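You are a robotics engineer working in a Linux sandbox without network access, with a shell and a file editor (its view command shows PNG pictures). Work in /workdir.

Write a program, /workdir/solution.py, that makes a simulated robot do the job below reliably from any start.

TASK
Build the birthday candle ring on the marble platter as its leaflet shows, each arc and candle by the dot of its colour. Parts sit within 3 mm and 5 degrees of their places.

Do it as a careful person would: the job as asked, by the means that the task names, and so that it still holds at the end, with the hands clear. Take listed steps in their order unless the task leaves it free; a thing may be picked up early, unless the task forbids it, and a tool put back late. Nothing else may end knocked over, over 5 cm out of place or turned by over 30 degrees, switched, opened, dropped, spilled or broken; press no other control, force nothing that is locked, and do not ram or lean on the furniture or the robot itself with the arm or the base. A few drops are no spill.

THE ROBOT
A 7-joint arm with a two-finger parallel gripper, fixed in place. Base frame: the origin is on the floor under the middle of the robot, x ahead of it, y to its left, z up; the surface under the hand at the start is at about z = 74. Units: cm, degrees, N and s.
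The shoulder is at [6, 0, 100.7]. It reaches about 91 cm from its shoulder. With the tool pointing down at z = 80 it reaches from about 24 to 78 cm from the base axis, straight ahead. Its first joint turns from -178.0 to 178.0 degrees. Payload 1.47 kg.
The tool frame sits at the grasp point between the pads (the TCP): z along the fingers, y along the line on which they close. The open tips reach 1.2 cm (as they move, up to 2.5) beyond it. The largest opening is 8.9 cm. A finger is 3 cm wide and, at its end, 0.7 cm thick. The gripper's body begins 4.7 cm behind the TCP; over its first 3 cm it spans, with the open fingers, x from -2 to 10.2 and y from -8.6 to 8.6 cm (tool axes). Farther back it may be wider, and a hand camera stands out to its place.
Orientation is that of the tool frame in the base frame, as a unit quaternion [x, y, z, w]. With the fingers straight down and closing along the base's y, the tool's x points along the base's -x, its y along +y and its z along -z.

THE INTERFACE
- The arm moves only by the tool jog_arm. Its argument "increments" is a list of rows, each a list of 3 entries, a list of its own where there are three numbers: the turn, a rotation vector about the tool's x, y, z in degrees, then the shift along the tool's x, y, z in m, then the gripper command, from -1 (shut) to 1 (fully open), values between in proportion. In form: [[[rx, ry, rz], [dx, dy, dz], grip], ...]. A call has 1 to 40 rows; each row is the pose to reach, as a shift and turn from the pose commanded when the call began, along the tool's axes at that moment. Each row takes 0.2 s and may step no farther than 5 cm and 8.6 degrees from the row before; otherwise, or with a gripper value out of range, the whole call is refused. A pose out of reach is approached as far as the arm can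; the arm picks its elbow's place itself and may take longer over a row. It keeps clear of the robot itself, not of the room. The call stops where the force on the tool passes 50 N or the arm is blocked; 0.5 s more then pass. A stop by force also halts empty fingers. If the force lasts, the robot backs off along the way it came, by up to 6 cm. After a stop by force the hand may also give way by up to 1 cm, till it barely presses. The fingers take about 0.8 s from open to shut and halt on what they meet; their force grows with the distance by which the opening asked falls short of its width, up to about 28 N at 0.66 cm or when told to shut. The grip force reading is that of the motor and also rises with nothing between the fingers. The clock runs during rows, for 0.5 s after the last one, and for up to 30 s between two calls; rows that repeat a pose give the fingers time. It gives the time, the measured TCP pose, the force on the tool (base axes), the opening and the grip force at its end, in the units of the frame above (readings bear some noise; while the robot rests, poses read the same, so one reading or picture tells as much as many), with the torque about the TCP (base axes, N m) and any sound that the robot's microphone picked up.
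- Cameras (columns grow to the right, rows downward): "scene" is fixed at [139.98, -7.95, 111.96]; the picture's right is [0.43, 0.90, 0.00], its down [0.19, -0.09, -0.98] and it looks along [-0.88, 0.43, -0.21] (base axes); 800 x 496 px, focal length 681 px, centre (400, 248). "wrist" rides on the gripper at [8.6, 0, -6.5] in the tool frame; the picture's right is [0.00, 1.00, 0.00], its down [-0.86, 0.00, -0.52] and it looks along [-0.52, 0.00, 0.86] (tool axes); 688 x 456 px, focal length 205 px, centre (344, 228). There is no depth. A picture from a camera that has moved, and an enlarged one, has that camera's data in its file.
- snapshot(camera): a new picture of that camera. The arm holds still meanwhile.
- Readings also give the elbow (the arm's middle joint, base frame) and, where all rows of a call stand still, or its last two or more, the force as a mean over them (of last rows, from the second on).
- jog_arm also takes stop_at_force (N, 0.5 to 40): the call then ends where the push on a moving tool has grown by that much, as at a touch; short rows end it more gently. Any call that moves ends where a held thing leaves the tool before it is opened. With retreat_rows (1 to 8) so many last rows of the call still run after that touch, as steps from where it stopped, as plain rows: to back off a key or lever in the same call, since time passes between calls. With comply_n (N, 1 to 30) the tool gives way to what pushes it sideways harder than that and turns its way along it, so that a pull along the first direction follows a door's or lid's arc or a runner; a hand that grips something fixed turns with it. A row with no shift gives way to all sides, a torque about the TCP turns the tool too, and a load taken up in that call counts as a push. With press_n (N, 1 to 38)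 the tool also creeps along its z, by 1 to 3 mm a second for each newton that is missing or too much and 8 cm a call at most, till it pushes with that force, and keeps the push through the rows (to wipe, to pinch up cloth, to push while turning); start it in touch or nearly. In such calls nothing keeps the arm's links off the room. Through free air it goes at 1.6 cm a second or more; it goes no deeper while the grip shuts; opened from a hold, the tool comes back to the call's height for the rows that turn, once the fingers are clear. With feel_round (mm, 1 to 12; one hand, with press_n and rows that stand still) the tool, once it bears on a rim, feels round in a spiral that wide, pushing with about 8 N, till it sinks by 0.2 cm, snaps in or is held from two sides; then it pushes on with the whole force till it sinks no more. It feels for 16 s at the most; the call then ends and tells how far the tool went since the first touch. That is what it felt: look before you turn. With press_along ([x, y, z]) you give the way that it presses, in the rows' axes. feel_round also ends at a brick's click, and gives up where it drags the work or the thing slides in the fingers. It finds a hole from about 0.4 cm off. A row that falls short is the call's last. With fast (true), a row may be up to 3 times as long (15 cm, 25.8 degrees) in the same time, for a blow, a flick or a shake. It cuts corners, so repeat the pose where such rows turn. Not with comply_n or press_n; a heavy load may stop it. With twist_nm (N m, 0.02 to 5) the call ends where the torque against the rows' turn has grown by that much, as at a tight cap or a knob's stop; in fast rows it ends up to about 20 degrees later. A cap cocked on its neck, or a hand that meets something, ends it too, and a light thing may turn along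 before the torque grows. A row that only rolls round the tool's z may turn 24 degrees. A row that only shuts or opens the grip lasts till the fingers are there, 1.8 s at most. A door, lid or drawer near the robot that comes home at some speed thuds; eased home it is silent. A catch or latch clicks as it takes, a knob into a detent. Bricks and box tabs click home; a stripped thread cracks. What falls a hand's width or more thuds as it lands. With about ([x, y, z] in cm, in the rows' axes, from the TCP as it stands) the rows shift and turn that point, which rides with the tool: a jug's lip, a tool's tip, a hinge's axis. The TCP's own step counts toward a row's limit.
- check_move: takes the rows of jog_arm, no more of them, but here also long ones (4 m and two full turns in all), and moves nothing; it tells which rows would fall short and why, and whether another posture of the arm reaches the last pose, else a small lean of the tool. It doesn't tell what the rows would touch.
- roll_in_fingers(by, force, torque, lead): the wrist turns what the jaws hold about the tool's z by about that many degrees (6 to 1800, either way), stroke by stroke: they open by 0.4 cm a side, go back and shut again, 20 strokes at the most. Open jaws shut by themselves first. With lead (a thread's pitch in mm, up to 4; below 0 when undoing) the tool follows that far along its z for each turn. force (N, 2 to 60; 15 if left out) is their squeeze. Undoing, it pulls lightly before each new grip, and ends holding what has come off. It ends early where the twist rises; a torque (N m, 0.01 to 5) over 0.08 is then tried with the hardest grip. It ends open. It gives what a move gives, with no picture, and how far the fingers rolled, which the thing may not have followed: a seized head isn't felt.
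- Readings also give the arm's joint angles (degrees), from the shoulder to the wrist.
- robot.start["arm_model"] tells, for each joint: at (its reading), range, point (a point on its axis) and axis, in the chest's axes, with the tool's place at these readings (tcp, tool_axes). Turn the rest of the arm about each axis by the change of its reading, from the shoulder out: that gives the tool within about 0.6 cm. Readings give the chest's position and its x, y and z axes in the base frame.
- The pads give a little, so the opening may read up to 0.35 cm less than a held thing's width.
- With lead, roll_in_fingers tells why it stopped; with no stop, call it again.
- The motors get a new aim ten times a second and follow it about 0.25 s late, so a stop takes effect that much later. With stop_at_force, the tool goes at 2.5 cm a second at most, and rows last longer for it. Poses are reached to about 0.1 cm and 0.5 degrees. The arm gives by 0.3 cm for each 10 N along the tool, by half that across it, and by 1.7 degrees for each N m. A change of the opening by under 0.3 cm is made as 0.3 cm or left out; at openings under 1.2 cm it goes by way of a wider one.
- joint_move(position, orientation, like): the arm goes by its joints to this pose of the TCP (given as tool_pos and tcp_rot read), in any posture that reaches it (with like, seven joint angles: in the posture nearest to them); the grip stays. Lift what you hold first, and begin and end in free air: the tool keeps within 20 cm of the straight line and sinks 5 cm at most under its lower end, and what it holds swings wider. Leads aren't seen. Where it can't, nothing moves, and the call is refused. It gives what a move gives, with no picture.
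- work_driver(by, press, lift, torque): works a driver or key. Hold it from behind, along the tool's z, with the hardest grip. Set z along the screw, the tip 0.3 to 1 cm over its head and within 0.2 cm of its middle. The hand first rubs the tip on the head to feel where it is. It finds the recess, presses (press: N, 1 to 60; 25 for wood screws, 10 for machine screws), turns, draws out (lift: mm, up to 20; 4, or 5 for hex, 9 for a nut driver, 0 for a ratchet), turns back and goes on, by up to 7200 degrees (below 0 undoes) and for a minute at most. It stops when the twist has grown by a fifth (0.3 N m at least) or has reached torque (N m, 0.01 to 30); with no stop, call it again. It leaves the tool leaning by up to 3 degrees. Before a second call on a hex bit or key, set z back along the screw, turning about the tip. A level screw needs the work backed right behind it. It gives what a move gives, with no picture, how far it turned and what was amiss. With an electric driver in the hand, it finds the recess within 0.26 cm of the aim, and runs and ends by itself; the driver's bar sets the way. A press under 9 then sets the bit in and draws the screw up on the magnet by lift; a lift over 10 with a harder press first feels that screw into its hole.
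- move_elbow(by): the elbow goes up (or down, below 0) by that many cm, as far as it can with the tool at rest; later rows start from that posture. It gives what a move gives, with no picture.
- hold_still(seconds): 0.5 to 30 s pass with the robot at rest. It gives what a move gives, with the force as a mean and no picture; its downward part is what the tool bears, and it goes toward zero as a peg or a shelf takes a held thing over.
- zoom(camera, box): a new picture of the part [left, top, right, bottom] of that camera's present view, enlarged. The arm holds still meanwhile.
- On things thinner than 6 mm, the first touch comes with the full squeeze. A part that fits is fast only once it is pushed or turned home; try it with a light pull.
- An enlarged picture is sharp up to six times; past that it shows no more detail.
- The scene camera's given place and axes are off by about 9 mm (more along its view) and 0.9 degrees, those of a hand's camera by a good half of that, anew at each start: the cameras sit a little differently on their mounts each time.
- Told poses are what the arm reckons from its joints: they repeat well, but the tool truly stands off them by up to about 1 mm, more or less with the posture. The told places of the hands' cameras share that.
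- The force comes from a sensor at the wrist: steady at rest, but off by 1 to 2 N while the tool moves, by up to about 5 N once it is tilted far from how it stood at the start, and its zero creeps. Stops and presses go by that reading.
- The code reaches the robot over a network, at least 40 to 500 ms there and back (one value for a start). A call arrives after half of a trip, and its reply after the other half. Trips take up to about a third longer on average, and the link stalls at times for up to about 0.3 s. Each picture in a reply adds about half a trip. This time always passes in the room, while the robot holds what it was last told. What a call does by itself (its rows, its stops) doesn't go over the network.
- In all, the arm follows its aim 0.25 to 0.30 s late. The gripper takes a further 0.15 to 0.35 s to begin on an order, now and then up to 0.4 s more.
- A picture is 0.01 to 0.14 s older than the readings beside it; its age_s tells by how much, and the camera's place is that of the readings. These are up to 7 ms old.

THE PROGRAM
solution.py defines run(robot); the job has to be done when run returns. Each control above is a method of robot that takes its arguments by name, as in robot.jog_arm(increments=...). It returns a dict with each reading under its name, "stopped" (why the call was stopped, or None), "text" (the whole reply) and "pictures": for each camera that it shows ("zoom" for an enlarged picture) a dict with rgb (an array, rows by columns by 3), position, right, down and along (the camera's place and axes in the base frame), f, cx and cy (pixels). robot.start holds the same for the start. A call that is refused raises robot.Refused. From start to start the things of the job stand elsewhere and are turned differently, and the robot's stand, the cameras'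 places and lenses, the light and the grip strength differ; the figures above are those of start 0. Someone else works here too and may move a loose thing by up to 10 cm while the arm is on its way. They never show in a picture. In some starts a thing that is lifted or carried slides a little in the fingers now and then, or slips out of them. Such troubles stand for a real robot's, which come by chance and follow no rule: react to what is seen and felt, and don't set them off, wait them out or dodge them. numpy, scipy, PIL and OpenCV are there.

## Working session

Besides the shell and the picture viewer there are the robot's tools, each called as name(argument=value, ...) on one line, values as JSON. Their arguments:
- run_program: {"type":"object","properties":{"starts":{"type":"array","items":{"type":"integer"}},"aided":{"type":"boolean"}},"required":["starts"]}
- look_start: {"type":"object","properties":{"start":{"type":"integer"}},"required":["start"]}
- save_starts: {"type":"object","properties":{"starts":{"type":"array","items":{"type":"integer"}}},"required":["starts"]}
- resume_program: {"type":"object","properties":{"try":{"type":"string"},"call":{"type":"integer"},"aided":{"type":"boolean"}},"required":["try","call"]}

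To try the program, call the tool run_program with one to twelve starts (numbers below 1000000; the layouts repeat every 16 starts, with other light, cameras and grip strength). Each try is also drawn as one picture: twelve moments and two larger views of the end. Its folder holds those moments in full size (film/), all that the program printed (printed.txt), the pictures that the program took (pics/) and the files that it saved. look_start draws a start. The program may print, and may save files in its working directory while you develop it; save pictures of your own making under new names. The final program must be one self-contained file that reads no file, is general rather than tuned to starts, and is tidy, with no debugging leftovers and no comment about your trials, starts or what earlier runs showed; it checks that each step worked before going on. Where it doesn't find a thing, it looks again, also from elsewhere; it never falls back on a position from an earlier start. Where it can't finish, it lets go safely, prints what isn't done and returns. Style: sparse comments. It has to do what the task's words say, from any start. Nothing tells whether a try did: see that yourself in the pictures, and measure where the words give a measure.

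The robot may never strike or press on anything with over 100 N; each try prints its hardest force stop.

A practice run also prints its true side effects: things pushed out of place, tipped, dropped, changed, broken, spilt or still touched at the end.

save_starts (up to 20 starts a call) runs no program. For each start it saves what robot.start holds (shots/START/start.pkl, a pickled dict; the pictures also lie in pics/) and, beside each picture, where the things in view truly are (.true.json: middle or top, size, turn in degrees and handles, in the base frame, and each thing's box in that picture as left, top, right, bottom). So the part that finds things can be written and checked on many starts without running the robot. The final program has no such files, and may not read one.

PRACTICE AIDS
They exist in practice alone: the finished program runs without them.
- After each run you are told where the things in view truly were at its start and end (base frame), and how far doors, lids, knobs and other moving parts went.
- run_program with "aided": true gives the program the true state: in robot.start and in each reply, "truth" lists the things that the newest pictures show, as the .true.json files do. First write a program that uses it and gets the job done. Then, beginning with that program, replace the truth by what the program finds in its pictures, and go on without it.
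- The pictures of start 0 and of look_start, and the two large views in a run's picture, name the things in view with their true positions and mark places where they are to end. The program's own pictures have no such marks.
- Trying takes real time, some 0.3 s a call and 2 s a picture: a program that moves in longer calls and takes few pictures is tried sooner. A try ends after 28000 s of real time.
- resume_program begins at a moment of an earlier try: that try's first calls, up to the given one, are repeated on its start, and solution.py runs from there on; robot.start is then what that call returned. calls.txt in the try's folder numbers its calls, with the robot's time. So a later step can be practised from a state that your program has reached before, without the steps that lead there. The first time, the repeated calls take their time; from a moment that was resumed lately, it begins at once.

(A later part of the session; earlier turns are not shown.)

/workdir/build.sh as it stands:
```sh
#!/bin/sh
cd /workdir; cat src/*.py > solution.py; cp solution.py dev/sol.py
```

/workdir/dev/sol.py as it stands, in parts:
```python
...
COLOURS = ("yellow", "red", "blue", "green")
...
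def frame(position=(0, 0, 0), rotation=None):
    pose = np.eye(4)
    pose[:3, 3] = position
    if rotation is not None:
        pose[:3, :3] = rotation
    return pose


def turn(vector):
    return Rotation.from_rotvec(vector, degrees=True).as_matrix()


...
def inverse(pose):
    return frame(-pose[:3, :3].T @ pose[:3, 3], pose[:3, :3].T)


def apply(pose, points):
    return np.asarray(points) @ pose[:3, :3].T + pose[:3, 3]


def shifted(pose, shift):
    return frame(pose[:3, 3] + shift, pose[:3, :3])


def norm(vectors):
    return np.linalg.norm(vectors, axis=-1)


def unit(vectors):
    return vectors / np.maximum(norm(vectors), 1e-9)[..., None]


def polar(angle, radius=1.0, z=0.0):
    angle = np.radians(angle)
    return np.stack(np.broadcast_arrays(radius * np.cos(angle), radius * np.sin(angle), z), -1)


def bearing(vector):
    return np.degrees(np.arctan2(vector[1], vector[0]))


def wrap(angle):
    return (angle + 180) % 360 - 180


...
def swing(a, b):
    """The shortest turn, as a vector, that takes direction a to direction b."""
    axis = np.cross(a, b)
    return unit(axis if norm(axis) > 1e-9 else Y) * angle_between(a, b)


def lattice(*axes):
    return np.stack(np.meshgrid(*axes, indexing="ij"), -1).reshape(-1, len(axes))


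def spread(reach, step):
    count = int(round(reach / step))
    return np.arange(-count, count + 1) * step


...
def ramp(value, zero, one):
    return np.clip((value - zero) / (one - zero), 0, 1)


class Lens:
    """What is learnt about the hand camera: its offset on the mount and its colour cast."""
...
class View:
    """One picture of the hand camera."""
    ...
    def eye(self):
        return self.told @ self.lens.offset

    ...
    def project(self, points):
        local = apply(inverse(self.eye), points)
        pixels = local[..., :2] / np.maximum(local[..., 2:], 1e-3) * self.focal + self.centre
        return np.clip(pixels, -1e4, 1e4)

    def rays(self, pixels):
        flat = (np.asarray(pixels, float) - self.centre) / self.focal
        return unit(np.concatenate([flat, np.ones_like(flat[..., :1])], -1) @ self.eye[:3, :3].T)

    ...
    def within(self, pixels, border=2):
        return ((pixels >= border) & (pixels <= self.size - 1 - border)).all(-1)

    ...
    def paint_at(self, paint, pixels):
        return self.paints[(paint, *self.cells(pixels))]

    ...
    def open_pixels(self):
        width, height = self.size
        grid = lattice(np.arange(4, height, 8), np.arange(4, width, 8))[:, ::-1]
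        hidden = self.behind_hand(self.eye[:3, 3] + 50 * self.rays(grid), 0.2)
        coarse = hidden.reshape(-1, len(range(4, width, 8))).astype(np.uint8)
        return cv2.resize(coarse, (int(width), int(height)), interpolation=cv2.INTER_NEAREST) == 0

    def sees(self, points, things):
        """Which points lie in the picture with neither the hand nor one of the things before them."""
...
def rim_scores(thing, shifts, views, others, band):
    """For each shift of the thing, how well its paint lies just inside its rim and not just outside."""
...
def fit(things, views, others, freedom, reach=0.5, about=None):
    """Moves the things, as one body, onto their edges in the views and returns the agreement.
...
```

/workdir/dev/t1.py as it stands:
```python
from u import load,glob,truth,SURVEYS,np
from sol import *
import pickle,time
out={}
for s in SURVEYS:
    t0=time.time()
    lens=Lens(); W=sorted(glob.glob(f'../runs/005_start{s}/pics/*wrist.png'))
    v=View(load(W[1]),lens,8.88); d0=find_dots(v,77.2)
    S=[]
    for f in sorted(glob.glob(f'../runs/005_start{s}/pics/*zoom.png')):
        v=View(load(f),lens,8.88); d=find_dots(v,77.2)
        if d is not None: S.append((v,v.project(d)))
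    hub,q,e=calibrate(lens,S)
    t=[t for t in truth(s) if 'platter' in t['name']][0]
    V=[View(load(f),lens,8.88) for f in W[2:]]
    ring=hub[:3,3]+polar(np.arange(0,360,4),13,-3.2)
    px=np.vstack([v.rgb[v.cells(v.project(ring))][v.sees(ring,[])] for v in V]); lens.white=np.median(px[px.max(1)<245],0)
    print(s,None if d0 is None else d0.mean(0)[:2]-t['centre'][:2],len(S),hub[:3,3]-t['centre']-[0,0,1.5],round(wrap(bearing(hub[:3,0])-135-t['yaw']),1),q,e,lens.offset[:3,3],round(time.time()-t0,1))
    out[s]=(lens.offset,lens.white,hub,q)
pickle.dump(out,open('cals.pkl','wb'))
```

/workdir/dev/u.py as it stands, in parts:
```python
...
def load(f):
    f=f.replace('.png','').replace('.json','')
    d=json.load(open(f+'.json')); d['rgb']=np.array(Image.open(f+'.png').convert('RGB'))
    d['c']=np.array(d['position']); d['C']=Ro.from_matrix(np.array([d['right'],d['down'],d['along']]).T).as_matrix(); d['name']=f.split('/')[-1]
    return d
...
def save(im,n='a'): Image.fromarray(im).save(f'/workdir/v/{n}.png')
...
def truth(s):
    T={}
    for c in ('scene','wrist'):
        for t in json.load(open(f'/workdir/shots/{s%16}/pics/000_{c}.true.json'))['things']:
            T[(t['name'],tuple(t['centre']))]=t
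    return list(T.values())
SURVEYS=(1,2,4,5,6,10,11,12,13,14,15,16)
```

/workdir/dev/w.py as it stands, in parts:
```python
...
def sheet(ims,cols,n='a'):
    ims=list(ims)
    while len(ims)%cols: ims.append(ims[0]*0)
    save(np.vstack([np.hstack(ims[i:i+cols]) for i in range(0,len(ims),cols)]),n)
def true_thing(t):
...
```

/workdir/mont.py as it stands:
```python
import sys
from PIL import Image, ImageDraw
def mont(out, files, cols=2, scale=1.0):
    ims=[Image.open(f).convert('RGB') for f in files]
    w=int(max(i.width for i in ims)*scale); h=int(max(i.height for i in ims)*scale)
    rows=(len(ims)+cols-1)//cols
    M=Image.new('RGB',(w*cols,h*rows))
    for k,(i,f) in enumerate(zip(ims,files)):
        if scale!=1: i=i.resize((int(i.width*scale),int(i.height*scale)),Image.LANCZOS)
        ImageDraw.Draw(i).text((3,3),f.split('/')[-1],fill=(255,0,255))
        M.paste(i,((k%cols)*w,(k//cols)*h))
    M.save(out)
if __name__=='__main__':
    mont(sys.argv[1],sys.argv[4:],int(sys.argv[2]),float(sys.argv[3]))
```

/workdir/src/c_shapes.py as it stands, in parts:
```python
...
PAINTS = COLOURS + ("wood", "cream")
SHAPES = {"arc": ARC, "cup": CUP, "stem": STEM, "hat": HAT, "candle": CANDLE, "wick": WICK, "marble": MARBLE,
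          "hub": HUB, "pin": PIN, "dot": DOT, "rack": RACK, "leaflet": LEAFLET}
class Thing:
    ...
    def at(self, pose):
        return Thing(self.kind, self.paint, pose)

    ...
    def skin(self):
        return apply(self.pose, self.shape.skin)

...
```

View /workdir/v/a.png

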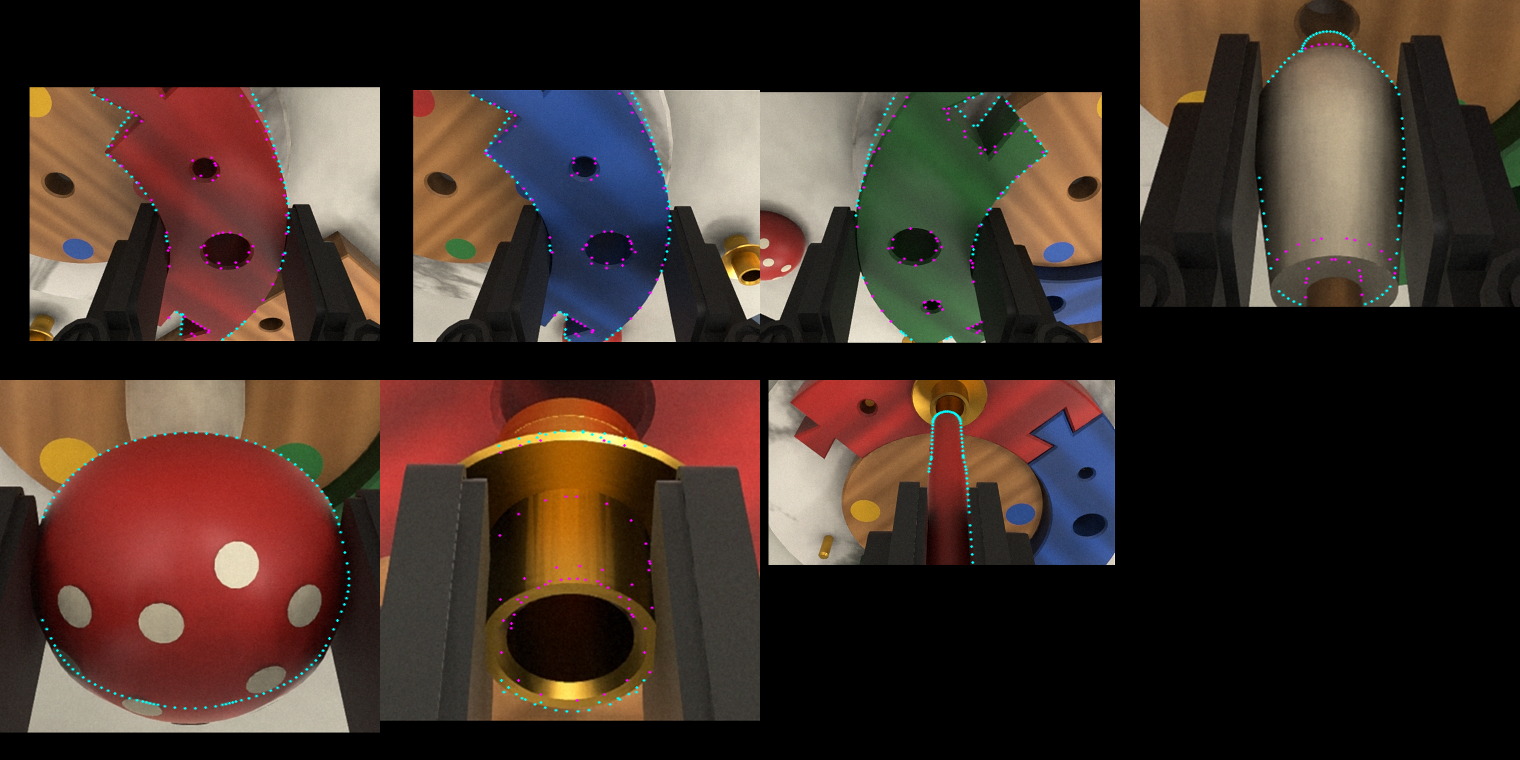

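```bash
cd /workdir && cat > src/e_search.py <<'E'
# ---------------------------------------------------------------- searching the table

CELL = 0.5
TILT_STEPS = {"cup": 30, "stem": 20, "hat": 36, "candle": 10}
FIXED = 1e-3
ON_LEVEL = (1, 1, FIXED, FIXED, FIXED, 10)
ANY_WAY = (1, 1, 1, 15, 15, 15)


def orientations(kind):
    """The turns to try for a kind: the upright ones, and all others."""
    if kind not in TILT_STEPS:
        level = [turn(Z * yaw) for yaw in range(0, 360, 6)]
        leaning = [turn(polar(side, 20)) @ yaw for side in range(0, 360, 60) for yaw in level[::2]]
        return level, leaning if kind == "arc" else []
    step = TILT_STEPS[kind]
    return [np.eye(3)], [turn(Z * yaw) @ turn(Y * tilt) for tilt in range(step, 181, step) for yaw in
                         np.linspace(0, 360, int(360 / step * np.sin(np.radians(tilt))) + 1, endpoint=False)]


@functools.lru_cache(maxsize=None)
def probes(kind):
    """Points inside a shape, the deepest one first, and points a little outside it."""
    shape = SHAPES[kind]
    points = np.random.default_rng(0).uniform(shape.points.min(0) - 1.4, shape.points.max(0) + 1.4, (6000, 3))
    distance = shape.distance(points)
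    deepest = points[np.argmin(distance + 0.05 * norm(points - shape.middle))]
    return np.vstack([deepest, points[distance < -0.15][:50]]), points[abs(distance - 1.1) < 0.25][:70]


def settled(thing, level):
    """The thing's pose set square on the table if it nearly stands so, else None."""
    if thing.tilt > (9 if thing.kind in ("cup", "hat") else 4) or abs(thing.pose[2, 3] - level) > 0.35:
        return None
    rotation = turn(swing(thing.pose[:3, 2], Z)) @ thing.pose[:3, :3]
    return frame((*(thing.middle - rotation @ thing.shape.middle)[:2], level), rotation)


def best_views(thing, views, count):
    def merit(view):
        return view.sees(thing.skin[::9], []).mean() * view.focal / norm(view.eye[:3, 3] - thing.middle)
    return sorted(views, key=merit, reverse=True)[:count]


class Search:
    """Finds things in the cells over the table on whose paint several views agree."""

    def __init__(self, views, centre, reach, known):
        self.views, self.level, self.known = views, centre[2], []
        axes = spread(reach, CELL), spread(reach, CELL), np.arange(0, 14, CELL)
        self.corner = centre + [axis[0] for axis in axes]
        places = (centre + lattice(*axes)).astype(np.float32)
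        votes, seen = np.zeros((len(PAINTS), len(places)), np.float32), np.zeros(len(places), np.float32)
        for view in views:
            pixels = view.project(places)
            shown = np.flatnonzero(view.within(pixels) & view.open_pixels[view.cells(pixels)])
            votes[:, shown] += view.paint_at(slice(None), pixels[shown])
            seen[shown] += 1
        self.votes = (votes / np.maximum(seen, 2.5)).reshape(len(PAINTS), *map(len, axes))
        self.votes[..., 0] = 0
        for paint in self.votes[:len(COLOURS)]:
            bulky = ndimage.binary_opening(paint[..., 1] > 0.6, np.ones((17, 17)))
            paint[ndimage.binary_dilation(bulky, iterations=2)] = 0
        for thing in known:
            self.accept(thing)

    def erase(self, thing, paints, margin):
        for paint in paints:
            cells = np.argwhere(paint > 0.3)
            paint[tuple(cells[thing.distance(self.corner + CELL * cells) < margin].T)] = 0

    def accept(self, thing):
        self.known.append(thing)
        if thing.kind == "leaflet":
            self.erase(thing, self.votes, 0.5)
        elif thing.paint:
            self.erase(thing, [self.votes[PAINTS.index(thing.paint)]], 0.7)

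    def placings(self, kind, paint, rotations, near=None):
        """For each turn, the pose that covers the paint best, as (score, pose), the best first."""
        votes = self.votes[PAINTS.index(paint)]
        cells = np.argwhere(votes > 0.5)
        if near is not None:
            cells = cells[norm(self.corner + CELL * cells - near) < SHAPES[kind].radius + 1]
        cells = cells[::len(cells) // 2500 + 1]
        if not len(cells):
            return []
        inside, outside = probes(kind)
        result = []
        for rotation in rotations:
            offsets = np.round((np.vstack([inside, outside]) - inside[0]) @ rotation.T / CELL).astype(int)
            found = votes.take(np.ravel_multi_index((cells[:, None] + offsets).T, votes.shape, mode="clip"))
            scores = found[:len(inside)].mean(0) - found[len(inside):].mean(0)
            place = self.corner + CELL * cells[scores.argmax()]
            result.append((scores.max(), frame(place - rotation @ inside[0], rotation)))
        return sorted(result, key=lambda pair: -pair[0])

    def refine(self, kind, paint, placings):
        """The best fit that starts from one of the placings, as (agreement, thing)."""
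        things = [Thing(kind, paint, pose) for _, pose in placings]
        views = best_views(things[0], self.views, 6)
        shifts = lattice(*[spread(0.6, 0.3)] * 3)
        ranked = []
        for thing in things:
            scores = rim_scores(thing, shifts, views, self.known, 0.3)
            ranked.append((scores.max(), thing.at(shifted(thing.pose, shifts[scores.argmax()]))))
        ranked.sort(key=lambda pair: -pair[0])
        fits = [(fit([thing], views, self.known, ANY_WAY, 0.8), thing) for _, thing in ranked[:3]]
        return max(fits, key=lambda pair: pair[0])

    def find(self, kind, paint):
        upright, tilted = orientations(kind)
        for _ in range(4):
            placings = self.placings(kind, paint, upright)[:2]
            if not placings:
                break
            score, thing = self.refine(kind, paint, placings)
            if score < 0.75 and tilted:
                anchor = apply(placings[0][1], probes(kind)[0][0])
                others = self.placings(kind, paint, tilted, anchor)[:30]
                score, thing = max((score + 0.03, thing), self.refine(kind, paint, others), key=lambda pair: pair[0])
            thing.score = score
            if score > 0.45:
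                square = settled(thing, self.level)
                if square is not None:
                    thing.pose = square
                    fit([thing], best_views(thing, self.views, 6), self.known, ON_LEVEL, 0.3)
                self.accept(thing)
                return thing
            self.erase(thing.at(placings[0][1]), [self.votes[PAINTS.index(paint)]], 1.0)
        return None


def textured_points(views):
    """Places where features that two views share lie."""
    sift, matcher = cv2.SIFT_create(contrastThreshold=0.02), cv2.BFMatcher(crossCheck=True)
    features = []
    for view in views:
        keys, marks = sift.detectAndCompute(cv2.cvtColor(view.rgb, cv2.COLOR_RGB2GRAY), np.uint8(view.open_pixels))
        if len(keys) > 10:
            features.append((view.eye[:3, 3], view.rays([key.pt for key in keys]), marks))
    points = [np.zeros((0, 3))]
    for (eye_a, rays_a, marks_a), (eye_b, rays_b, marks_b) in itertools.combinations(features, 2):
        matches = [match for match in matcher.match(marks_a, marks_b) if match.distance < 260]
        a, b = rays_a[[m.queryIdx for m in matches]], rays_b[[m.trainIdx for m in matches]]
        normal = np.cross(a, b)
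        along = (np.cross(eye_b - eye_a, b) * normal).sum(1) / np.maximum(norm(normal) ** 2, 1e-9)
        meet = (abs(unit(normal) @ (eye_b - eye_a)) < 0.25) & (norm(normal) > 0.2) & (along > 10)
        points.append((eye_a + a * along[:, None])[meet])
    return np.concatenate(points)


E
./build.sh; cd dev; cat >> w.py <<'E'
def survey(s):
    off,white,hub,q=pickle.load(open('/workdir/dev/cals.pkl','rb'))[s]; L=Lens(); L.offset=off; L.white=white
    V=[View(load(f),L,8.88) for f in sorted(glob.glob(f'/workdir/runs/005_start{s}/pics/*wrist.png'))[2:]]
    P=shifted(hub,-Z*3.2)
    K=[Thing('marble',None,P),Thing('hub','wood',P)]+[Thing('dot',c,P@frame(polar(a,4.2,3.2))) for c,a in zip(COLOURS,q)]+[Thing('pin','yellow',P@frame(polar(a+27,7.7,2))) for a in q]
    return V,P,K
E
cat > t7.py <<'E'
from w import *
import sys
for s in map(int,sys.argv[1:]) if sys.argv[1:] else SURVEYS:
    V,P,K=survey(s); t0=time.time(); S=Search(V,P[:3,3],45,K); t1=time.time()-t0; o=[]
    TT=[(true_thing(t),t) for t in truth(s) if true_thing(t)]
    for kind,paint in [('rack','wood')]+[('arc',c) for c in COLOURS]+[('hat','red')]+[('candle',c) for c in COLOURS]+[('cup','yellow')]*4+[('stem','cream')]:
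        t=S.find(kind,paint)
        if t is None: o.append(f'{kind}:NONE'); continue
        c=[(norm(np.array(d['centre'])-t.middle-.4*t.pose[:3,2]*(kind=='candle')),d['tilt']) for x,d in TT if x.kind==kind and x.paint==paint]
        e,tl=min(c) if c else (9,0)
        o.append(f'{kind[:2]}{t.score*100:.0f}'+(f'(e{e:.2f})' if e>.2 else '')+(f'(t{t.tilt:.0f}/{tl})' if t.tilt>3 or tl else ''))
    print(s,*o,f'{t1:.1f} {time.time()-t0:.1f}s',flush=True)
E
python3 t7.py
```

```text
1 ra92 ar82(t3/0) ar87 ar83 ar89 ha85 ca86 ca87 ca91 ca82 cu88 cu89 cu77 cu80 st76 1.1 6.6s
2 ra73(e9.00) ar59(e0.28) ar63(e0.31) ar70 ar69 ha76(e0.24) ca79(e0.33) ca65(e0.30) ca75(e0.38) ca60(e0.31) cu69(e0.20) cu64 cu78(e0.21) cu66(t11/0) st61(e0.28) 1.0 19.9s
4 ra91 ar90 ar91 ar91 ar92 ha88 ca88(e0.23) ca87(e0.24) ca93 ca87 cu90 cu87 cu85 cu85(t5/0) st79 0.9 6.0s
5 ra80(e9.00) ar78(t4/0) ar75 ar75(t6/0) ar76 ha75 ca82(e0.20) ca78(e0.25) ca83(e0.24) ca72 cu51(e0.20)(t102/62) cu77 cu74(e0.29)(t11/0) cu78(t5/0) st72(e0.21) 0.9 12.4s
6 ra80 ar90 ar85 ar85 ar88 ha83 ca85(e0.25) ca84 ca91 ca84(e0.26) cu79 cu85 cu46(e34.34)(t115/0) cu84 st75 0.9 7.4s
10 ra87(e9.00) ar78 ar79 ar84 ar90 ha85 ca87(e0.21) ca85 ca89 ca84(e0.21) cu86 cu88 cu84 cu85 st79 0.9 6.5s
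11 ra78 ar84 ar81 ar83 ar84 ha77 ca75(e0.23) ca74(e0.22) ca70 ca78(e0.26) cu77 cu76 cu83 cu51(e26.01)(t126/0) st77(e0.20) 0.9 11.5s
12 ra63 ar60(e0.37) ar60(e0.45) ar70(t4/0) ar69(e0.33) ha69(e0.36)(t9/0) ca80(e0.52) ca65(e0.29) ca77(e0.30) ca57(e0.30) cu60 cu55(e0.39)(t16/0) cu64 cup:NONE st52(e0.30) 0.9 23.6s
13 ra84(e9.00) ar84 ar91 ar92 ar92 ha89 ca86 ca86 ca91(e0.20) ca84 cu92 cu87 cu85 cu86 st79(t77/75) 1.0 7.5s
14 ra84(e9.00) ar73(e0.40)(t5/0) ar71 ar79(t5/0) ar80(t5/0) ha75 ca85(e0.67) ca72 ca78 ca72(e0.24) cu75 cu79 cu76 cu78 st74(e0.27) 0.9 13.2s
15 ra76(e9.00) ar69(e0.22) ar71(t4/0) ar77(e0.22) ar75 ha73(t11/0) ca78(e0.26) ca78(e0.23) ca81(e0.31) ca70(e0.28) cu56(e0.67)(t117/65) cu75 cu69 cu46(e15.94)(t90/65) st73(e0.22) 0.9 19.3s
16 ra76(e9.00) ar63(e0.33) ar64 ar71(t4/0) ar76 ha75(e0.20)(t10/0) ca78(e0.31) ca78(e0.34) ca84(e0.25) ca66 cu72 cu67 cu66(e0.32) cu47(e40.38)(t5/0) st65 0.9 18.7s
```

```bash
cd /workdir/dev && sed -i "s|for f in sorted(glob.glob(f'../runs/005_start{s}/pics/\*zoom.png')):|for f in sorted(glob.glob(f'../runs/005_start{s}/pics/*zoom.png'))+W[2:]:|; s|,q,e,lens.offset\[:3,3\],|,(e*100).round().astype(int),lens.offset[:3,3].round(2),|; s|None if d0 is None else d0.mean(0)\[:2\]-t\['centre'\]\[:2\],||" t1.py && python3 t1.py && (python3 t7.py 2 5 6 11 > /tmp/a & python3 t7.py 12 14 15 16; wait; cat /tmp/a)
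```

```text
1 12 [ 0.079 -0.027 -0.025] -0.2 [4 1 2 2 3 2 2 2 4 5 2 4] [ 0.06  0.01 -0.47] 0.8
2 12 [-0.088 -0.018 -0.015] -0.3 [4 0 1 3 4 1 7 3 3 3 2 3] [0.11 0.32 0.57] 0.8
4 9 [ 0.003 -0.028 -0.016] 0.3 [2 2 2 1 4 2 5 2 2] [ 0.12 -0.3   0.38] 0.7
5 12 [-0.003  0.003  0.151] 0.2 [2 1 1 2 4 1 2 1 2 3 2 4] [0.05 0.05 0.23] 0.7
6 9 [-0.082  0.011 -0.078] 0.2 [3 1 1 3 4 2 4 2 2] [ 0.21 -0.35  0.24] 0.7
10 11 [-0.077  0.029  0.02 ] 0.1 [ 4  2  2  1  2  4  4  4 10  2  7] [-0.47 -0.05  1.26] 0.8
11 10 [-0.069 -0.074  0.012] 0.2 [3 2 5 2 4 2 4 2 2 2] [ 0.14 -0.05  0.35] 0.7
12 10 [-0.009 -0.006 -0.013] -0.4 [3 3 4 1 8 3 4 2 4 2] [ 0.18 -0.01  0.79] 0.8
13 9 [-0.016  0.059 -0.013] -0.5 [2 1 2 2 3 3 2 2 2] [ 0.08 -0.45  0.35] 0.7
14 11 [-0.075 -0.044 -0.016] 0.1 [3 2 4 1 2 2 3 2 2 1 3] [-0.09  0.04  0.22] 0.7
15 12 [ 0.03  -0.032 -0.034] -0.0 [1 1 1 2 4 3 3 4 3 6 2 6] [-0.14  0.1  -0.2 ] 0.7
16 11 [ 0.033  0.012 -0.052] -0.1 [2 2 1 2 3 3 3 4 3 2 3] [-0.29 -0.3  -0.58] 0.8
12 ra86 ar84 ar87 ar90 ar94 ha89 ca83(e0.27) ca85 ca84 ca84 cu82 cu88 cu84 cu52(e45.02)(t172/0) st78 3.8 14.1s
14 ra92(e9.00) ar82 ar84 ar90 ar93 ha91 ca90(e0.23) ca94 ca96 ca87 cu89 cu91 cu91 cu93 st83 3.8 10.0s
15 ra93(e9.00) ar78 ar85 ar87 ar94 ha89 ca85 ca86 ca91 ca83 cu88 cu85(t65/65) cu90 cu93 st82 2.1 8.8s
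16 ra90(e9.00) ar75 ar76 ar80 ar89 ha80 ca82(e0.66) ca83(e0.25) ca90(e0.66) ca82(e0.65) cu81 cu79 cu78 cu45(e31.99)(t3/0) st80 2.3 12.7s
2 ra92(e9.00) ar75 ar82 ar87 ar93 ha88 ca85(e0.62) ca89(e0.21) ca93 ca82 cu85 cu88 cu82 cu84 st80 4.1 10.2s
5 ra92(e9.00) ar87 ar88 ar87 ar94 ha87 ca89 ca90 ca94 ca88 cu57(e0.21)(t129/62) cu87 cu86 cu85(e21.63)(t153/0) st86(e0.22) 4.3 12.1s
6 ra83 ar91 ar88 ar88 ar91 ha87 ca87(e0.26) ca84 ca93 ca87(e0.24) cu86 cu87 cu90 cu72(e45.16)(t171/0) st82 1.0 11.6s
11 ra89 ar92 ar93 ar94 ar95 ha90 ca91 ca87 ca95 ca85 cu88 cu91 cu92 cu51(e25.94)(t124/0) st83 1.5 9.3s
```

```bash
cd /workdir/dev && export OMP_NUM_THREADS=1 OPENBLAS_NUM_THREADS=1 && cat > t8.py <<'E'
from w import *
ims=[]
for s in (12,16,5,6,11):
    V,P,K=survey(s); S=Search(V,P[:3,3],45,K)
    col=np.array([[255,255,0],[255,0,0],[0,0,255],[0,255,0],[120,70,30],[200,200,200]])
    im=np.einsum('khw,kc->hwc',ramp(S.votes.max(3),.3,.9),col).clip(0,255).astype(np.uint8)
    im=cv2.resize(im,None,fx=3,fy=3,interpolation=cv2.INTER_NEAREST)
    px=lambda p:tuple(((np.array(p)[:2]-S.corner[:2])[::-1]*6+1).astype(int).tolist())
    for t in truth(s):
        if 'cup' in t['name'] or 'leaf' in t['name']: cv2.circle(im,px(t['centre']),14,(0,255,255),1)
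    t0=time.time(); T=textured_points(V); print(len(T),time.time()-t0)
    for p in T[T[:,2]>77.5]: cv2.circle(im,px(p),1,(255,0,255),-1)
    ims.append(im)
sheet(ims,3)
E
python3 t8.py
```

```text
1827 0.7057602405548096
1807 0.8756701946258545
1916 0.7771308422088623
2132 1.2032451629638672
1292 0.7188990116119385
```

View /workdir/v/a.png

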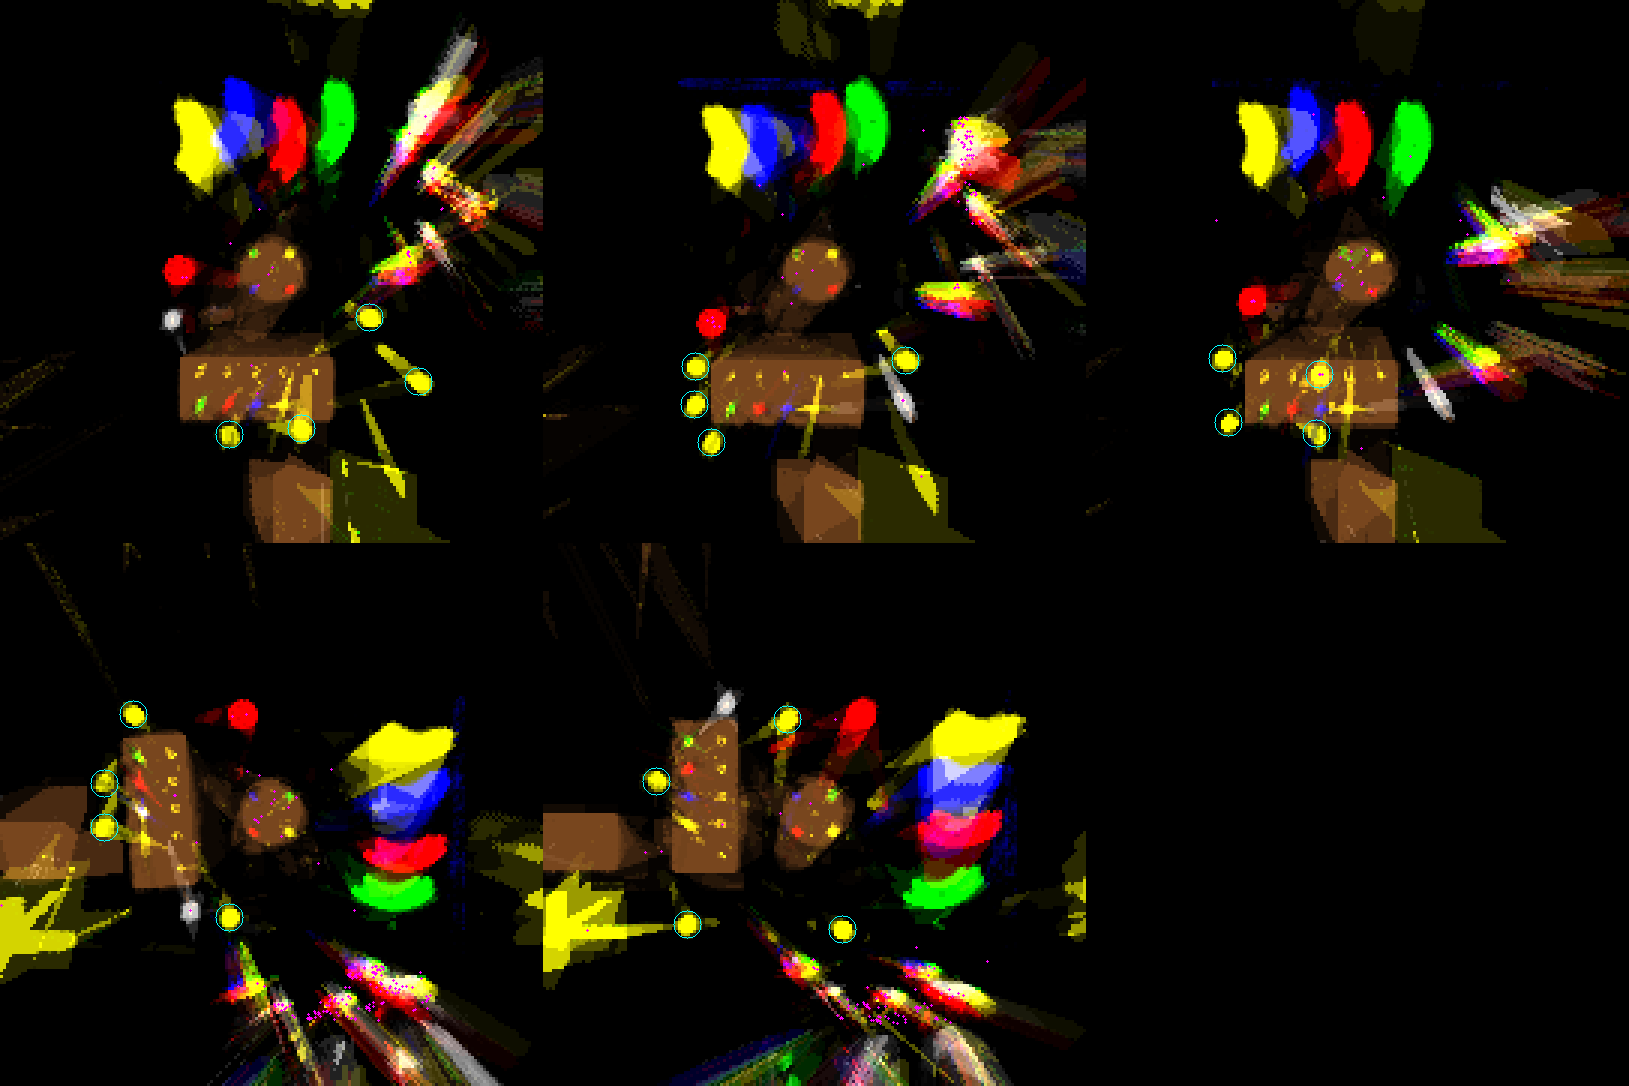

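```bash
cd /workdir/dev && export OMP_NUM_THREADS=1 OPENBLAS_NUM_THREADS=1 && cat >> w.py <<'E'
LEAF={1:(16.6,84.1,-9),2:(22.6,78.4,11),4:(73.7,-32.3,-94),6:(74.1,-25.8,-81),7:(73.9,-31.8,-93),10:(23.7,76.7,-1),11:(74.0,-11.6,-91),12:(17.4,75.2,0),13:(71.5,-27.3,-91),14:(29.1,79.1,-4),15:(37.2,77.8,-1),0:(26.5,77.9,5)}
E
cat > t9.py <<'E'
from w import *
im=np.zeros((480,1300,3),np.uint8); A=[]; PT={}
for s in SURVEYS:
    V,P,K=survey(s); T=textured_points(V); PT[s]=T
    if s%16 not in LEAF: continue
    x,y,a=LEAF[s%16]; q=apply(inverse(frame((x,y,74),turn(Z*a))),T); q=q[(abs(q[:,0])<25)&(abs(q[:,1])<13)&(q[:,2]>.7)&(q[:,2]<30)]
    print(s,len(q),np.percentile(q[:,0],[2,98]) if len(q) else 0, apply(inverse(P),[x,y,74]).round(1), round(wrap(a-bearing(P[:3,0])+135))); A.append(q)
    c=np.random.randint(80,255,3).tolist()
    for p in q: cv2.circle(im,(int(400+p[0]*15),int(470-p[2]*15)),1,c,-1); cv2.circle(im,(int(1050+p[1]*15),int(470-p[2]*15)),1,c,-1)
pickle.dump(PT,open('pt.pkl','wb'))
q=np.vstack(A); r=least_squares(lambda x:q[:,1]-x[0]-x[1]*q[:,2],[-9,.6],loss='cauchy',f_scale=.2).x; print(r,np.degrees(np.arctan(r[1])))
save(im)
E
python3 t9.py; cd ..; python3 mont.py v/b.png 3 0.62 $(ls runs/005_start12/pics/*wrist.png | tail -9) 
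```

```text
1 30 [-16.893  15.268] [ 26.6 -18.1   0. ] -9
2 33 [-19.909  14.664] [ 24.4 -15.8   0. ] 9
4 107 [-19.152  11.315] [ 21.1 -25.3   0. ] -8
6 175 [-19.497  11.189] [ 29.3 -19.7   0.1] 9
10 91 [-18.876  12.47 ] [ 26.8 -14.5  -0. ] -1
11 102 [-21.097  11.875] [ 28.2 -19.1  -0. ] -3
12 41 [-15.808  14.038] [ 28.7 -13.2   0. ] 0
13 110 [-19.952  13.813] [ 15.3 -22.9   0. ] -5
14 15 [-18.922  12.116] [ 23.7 -17.8   0. ] 6
15 12 [-20.434  10.8  ] [ 21.7 -21.2   0. ] -1
16 81 [-19.893  15.741] [ 25.8 -17.2   0.1] 5
[-10.091   0.58 ] 30.122655552022984
```

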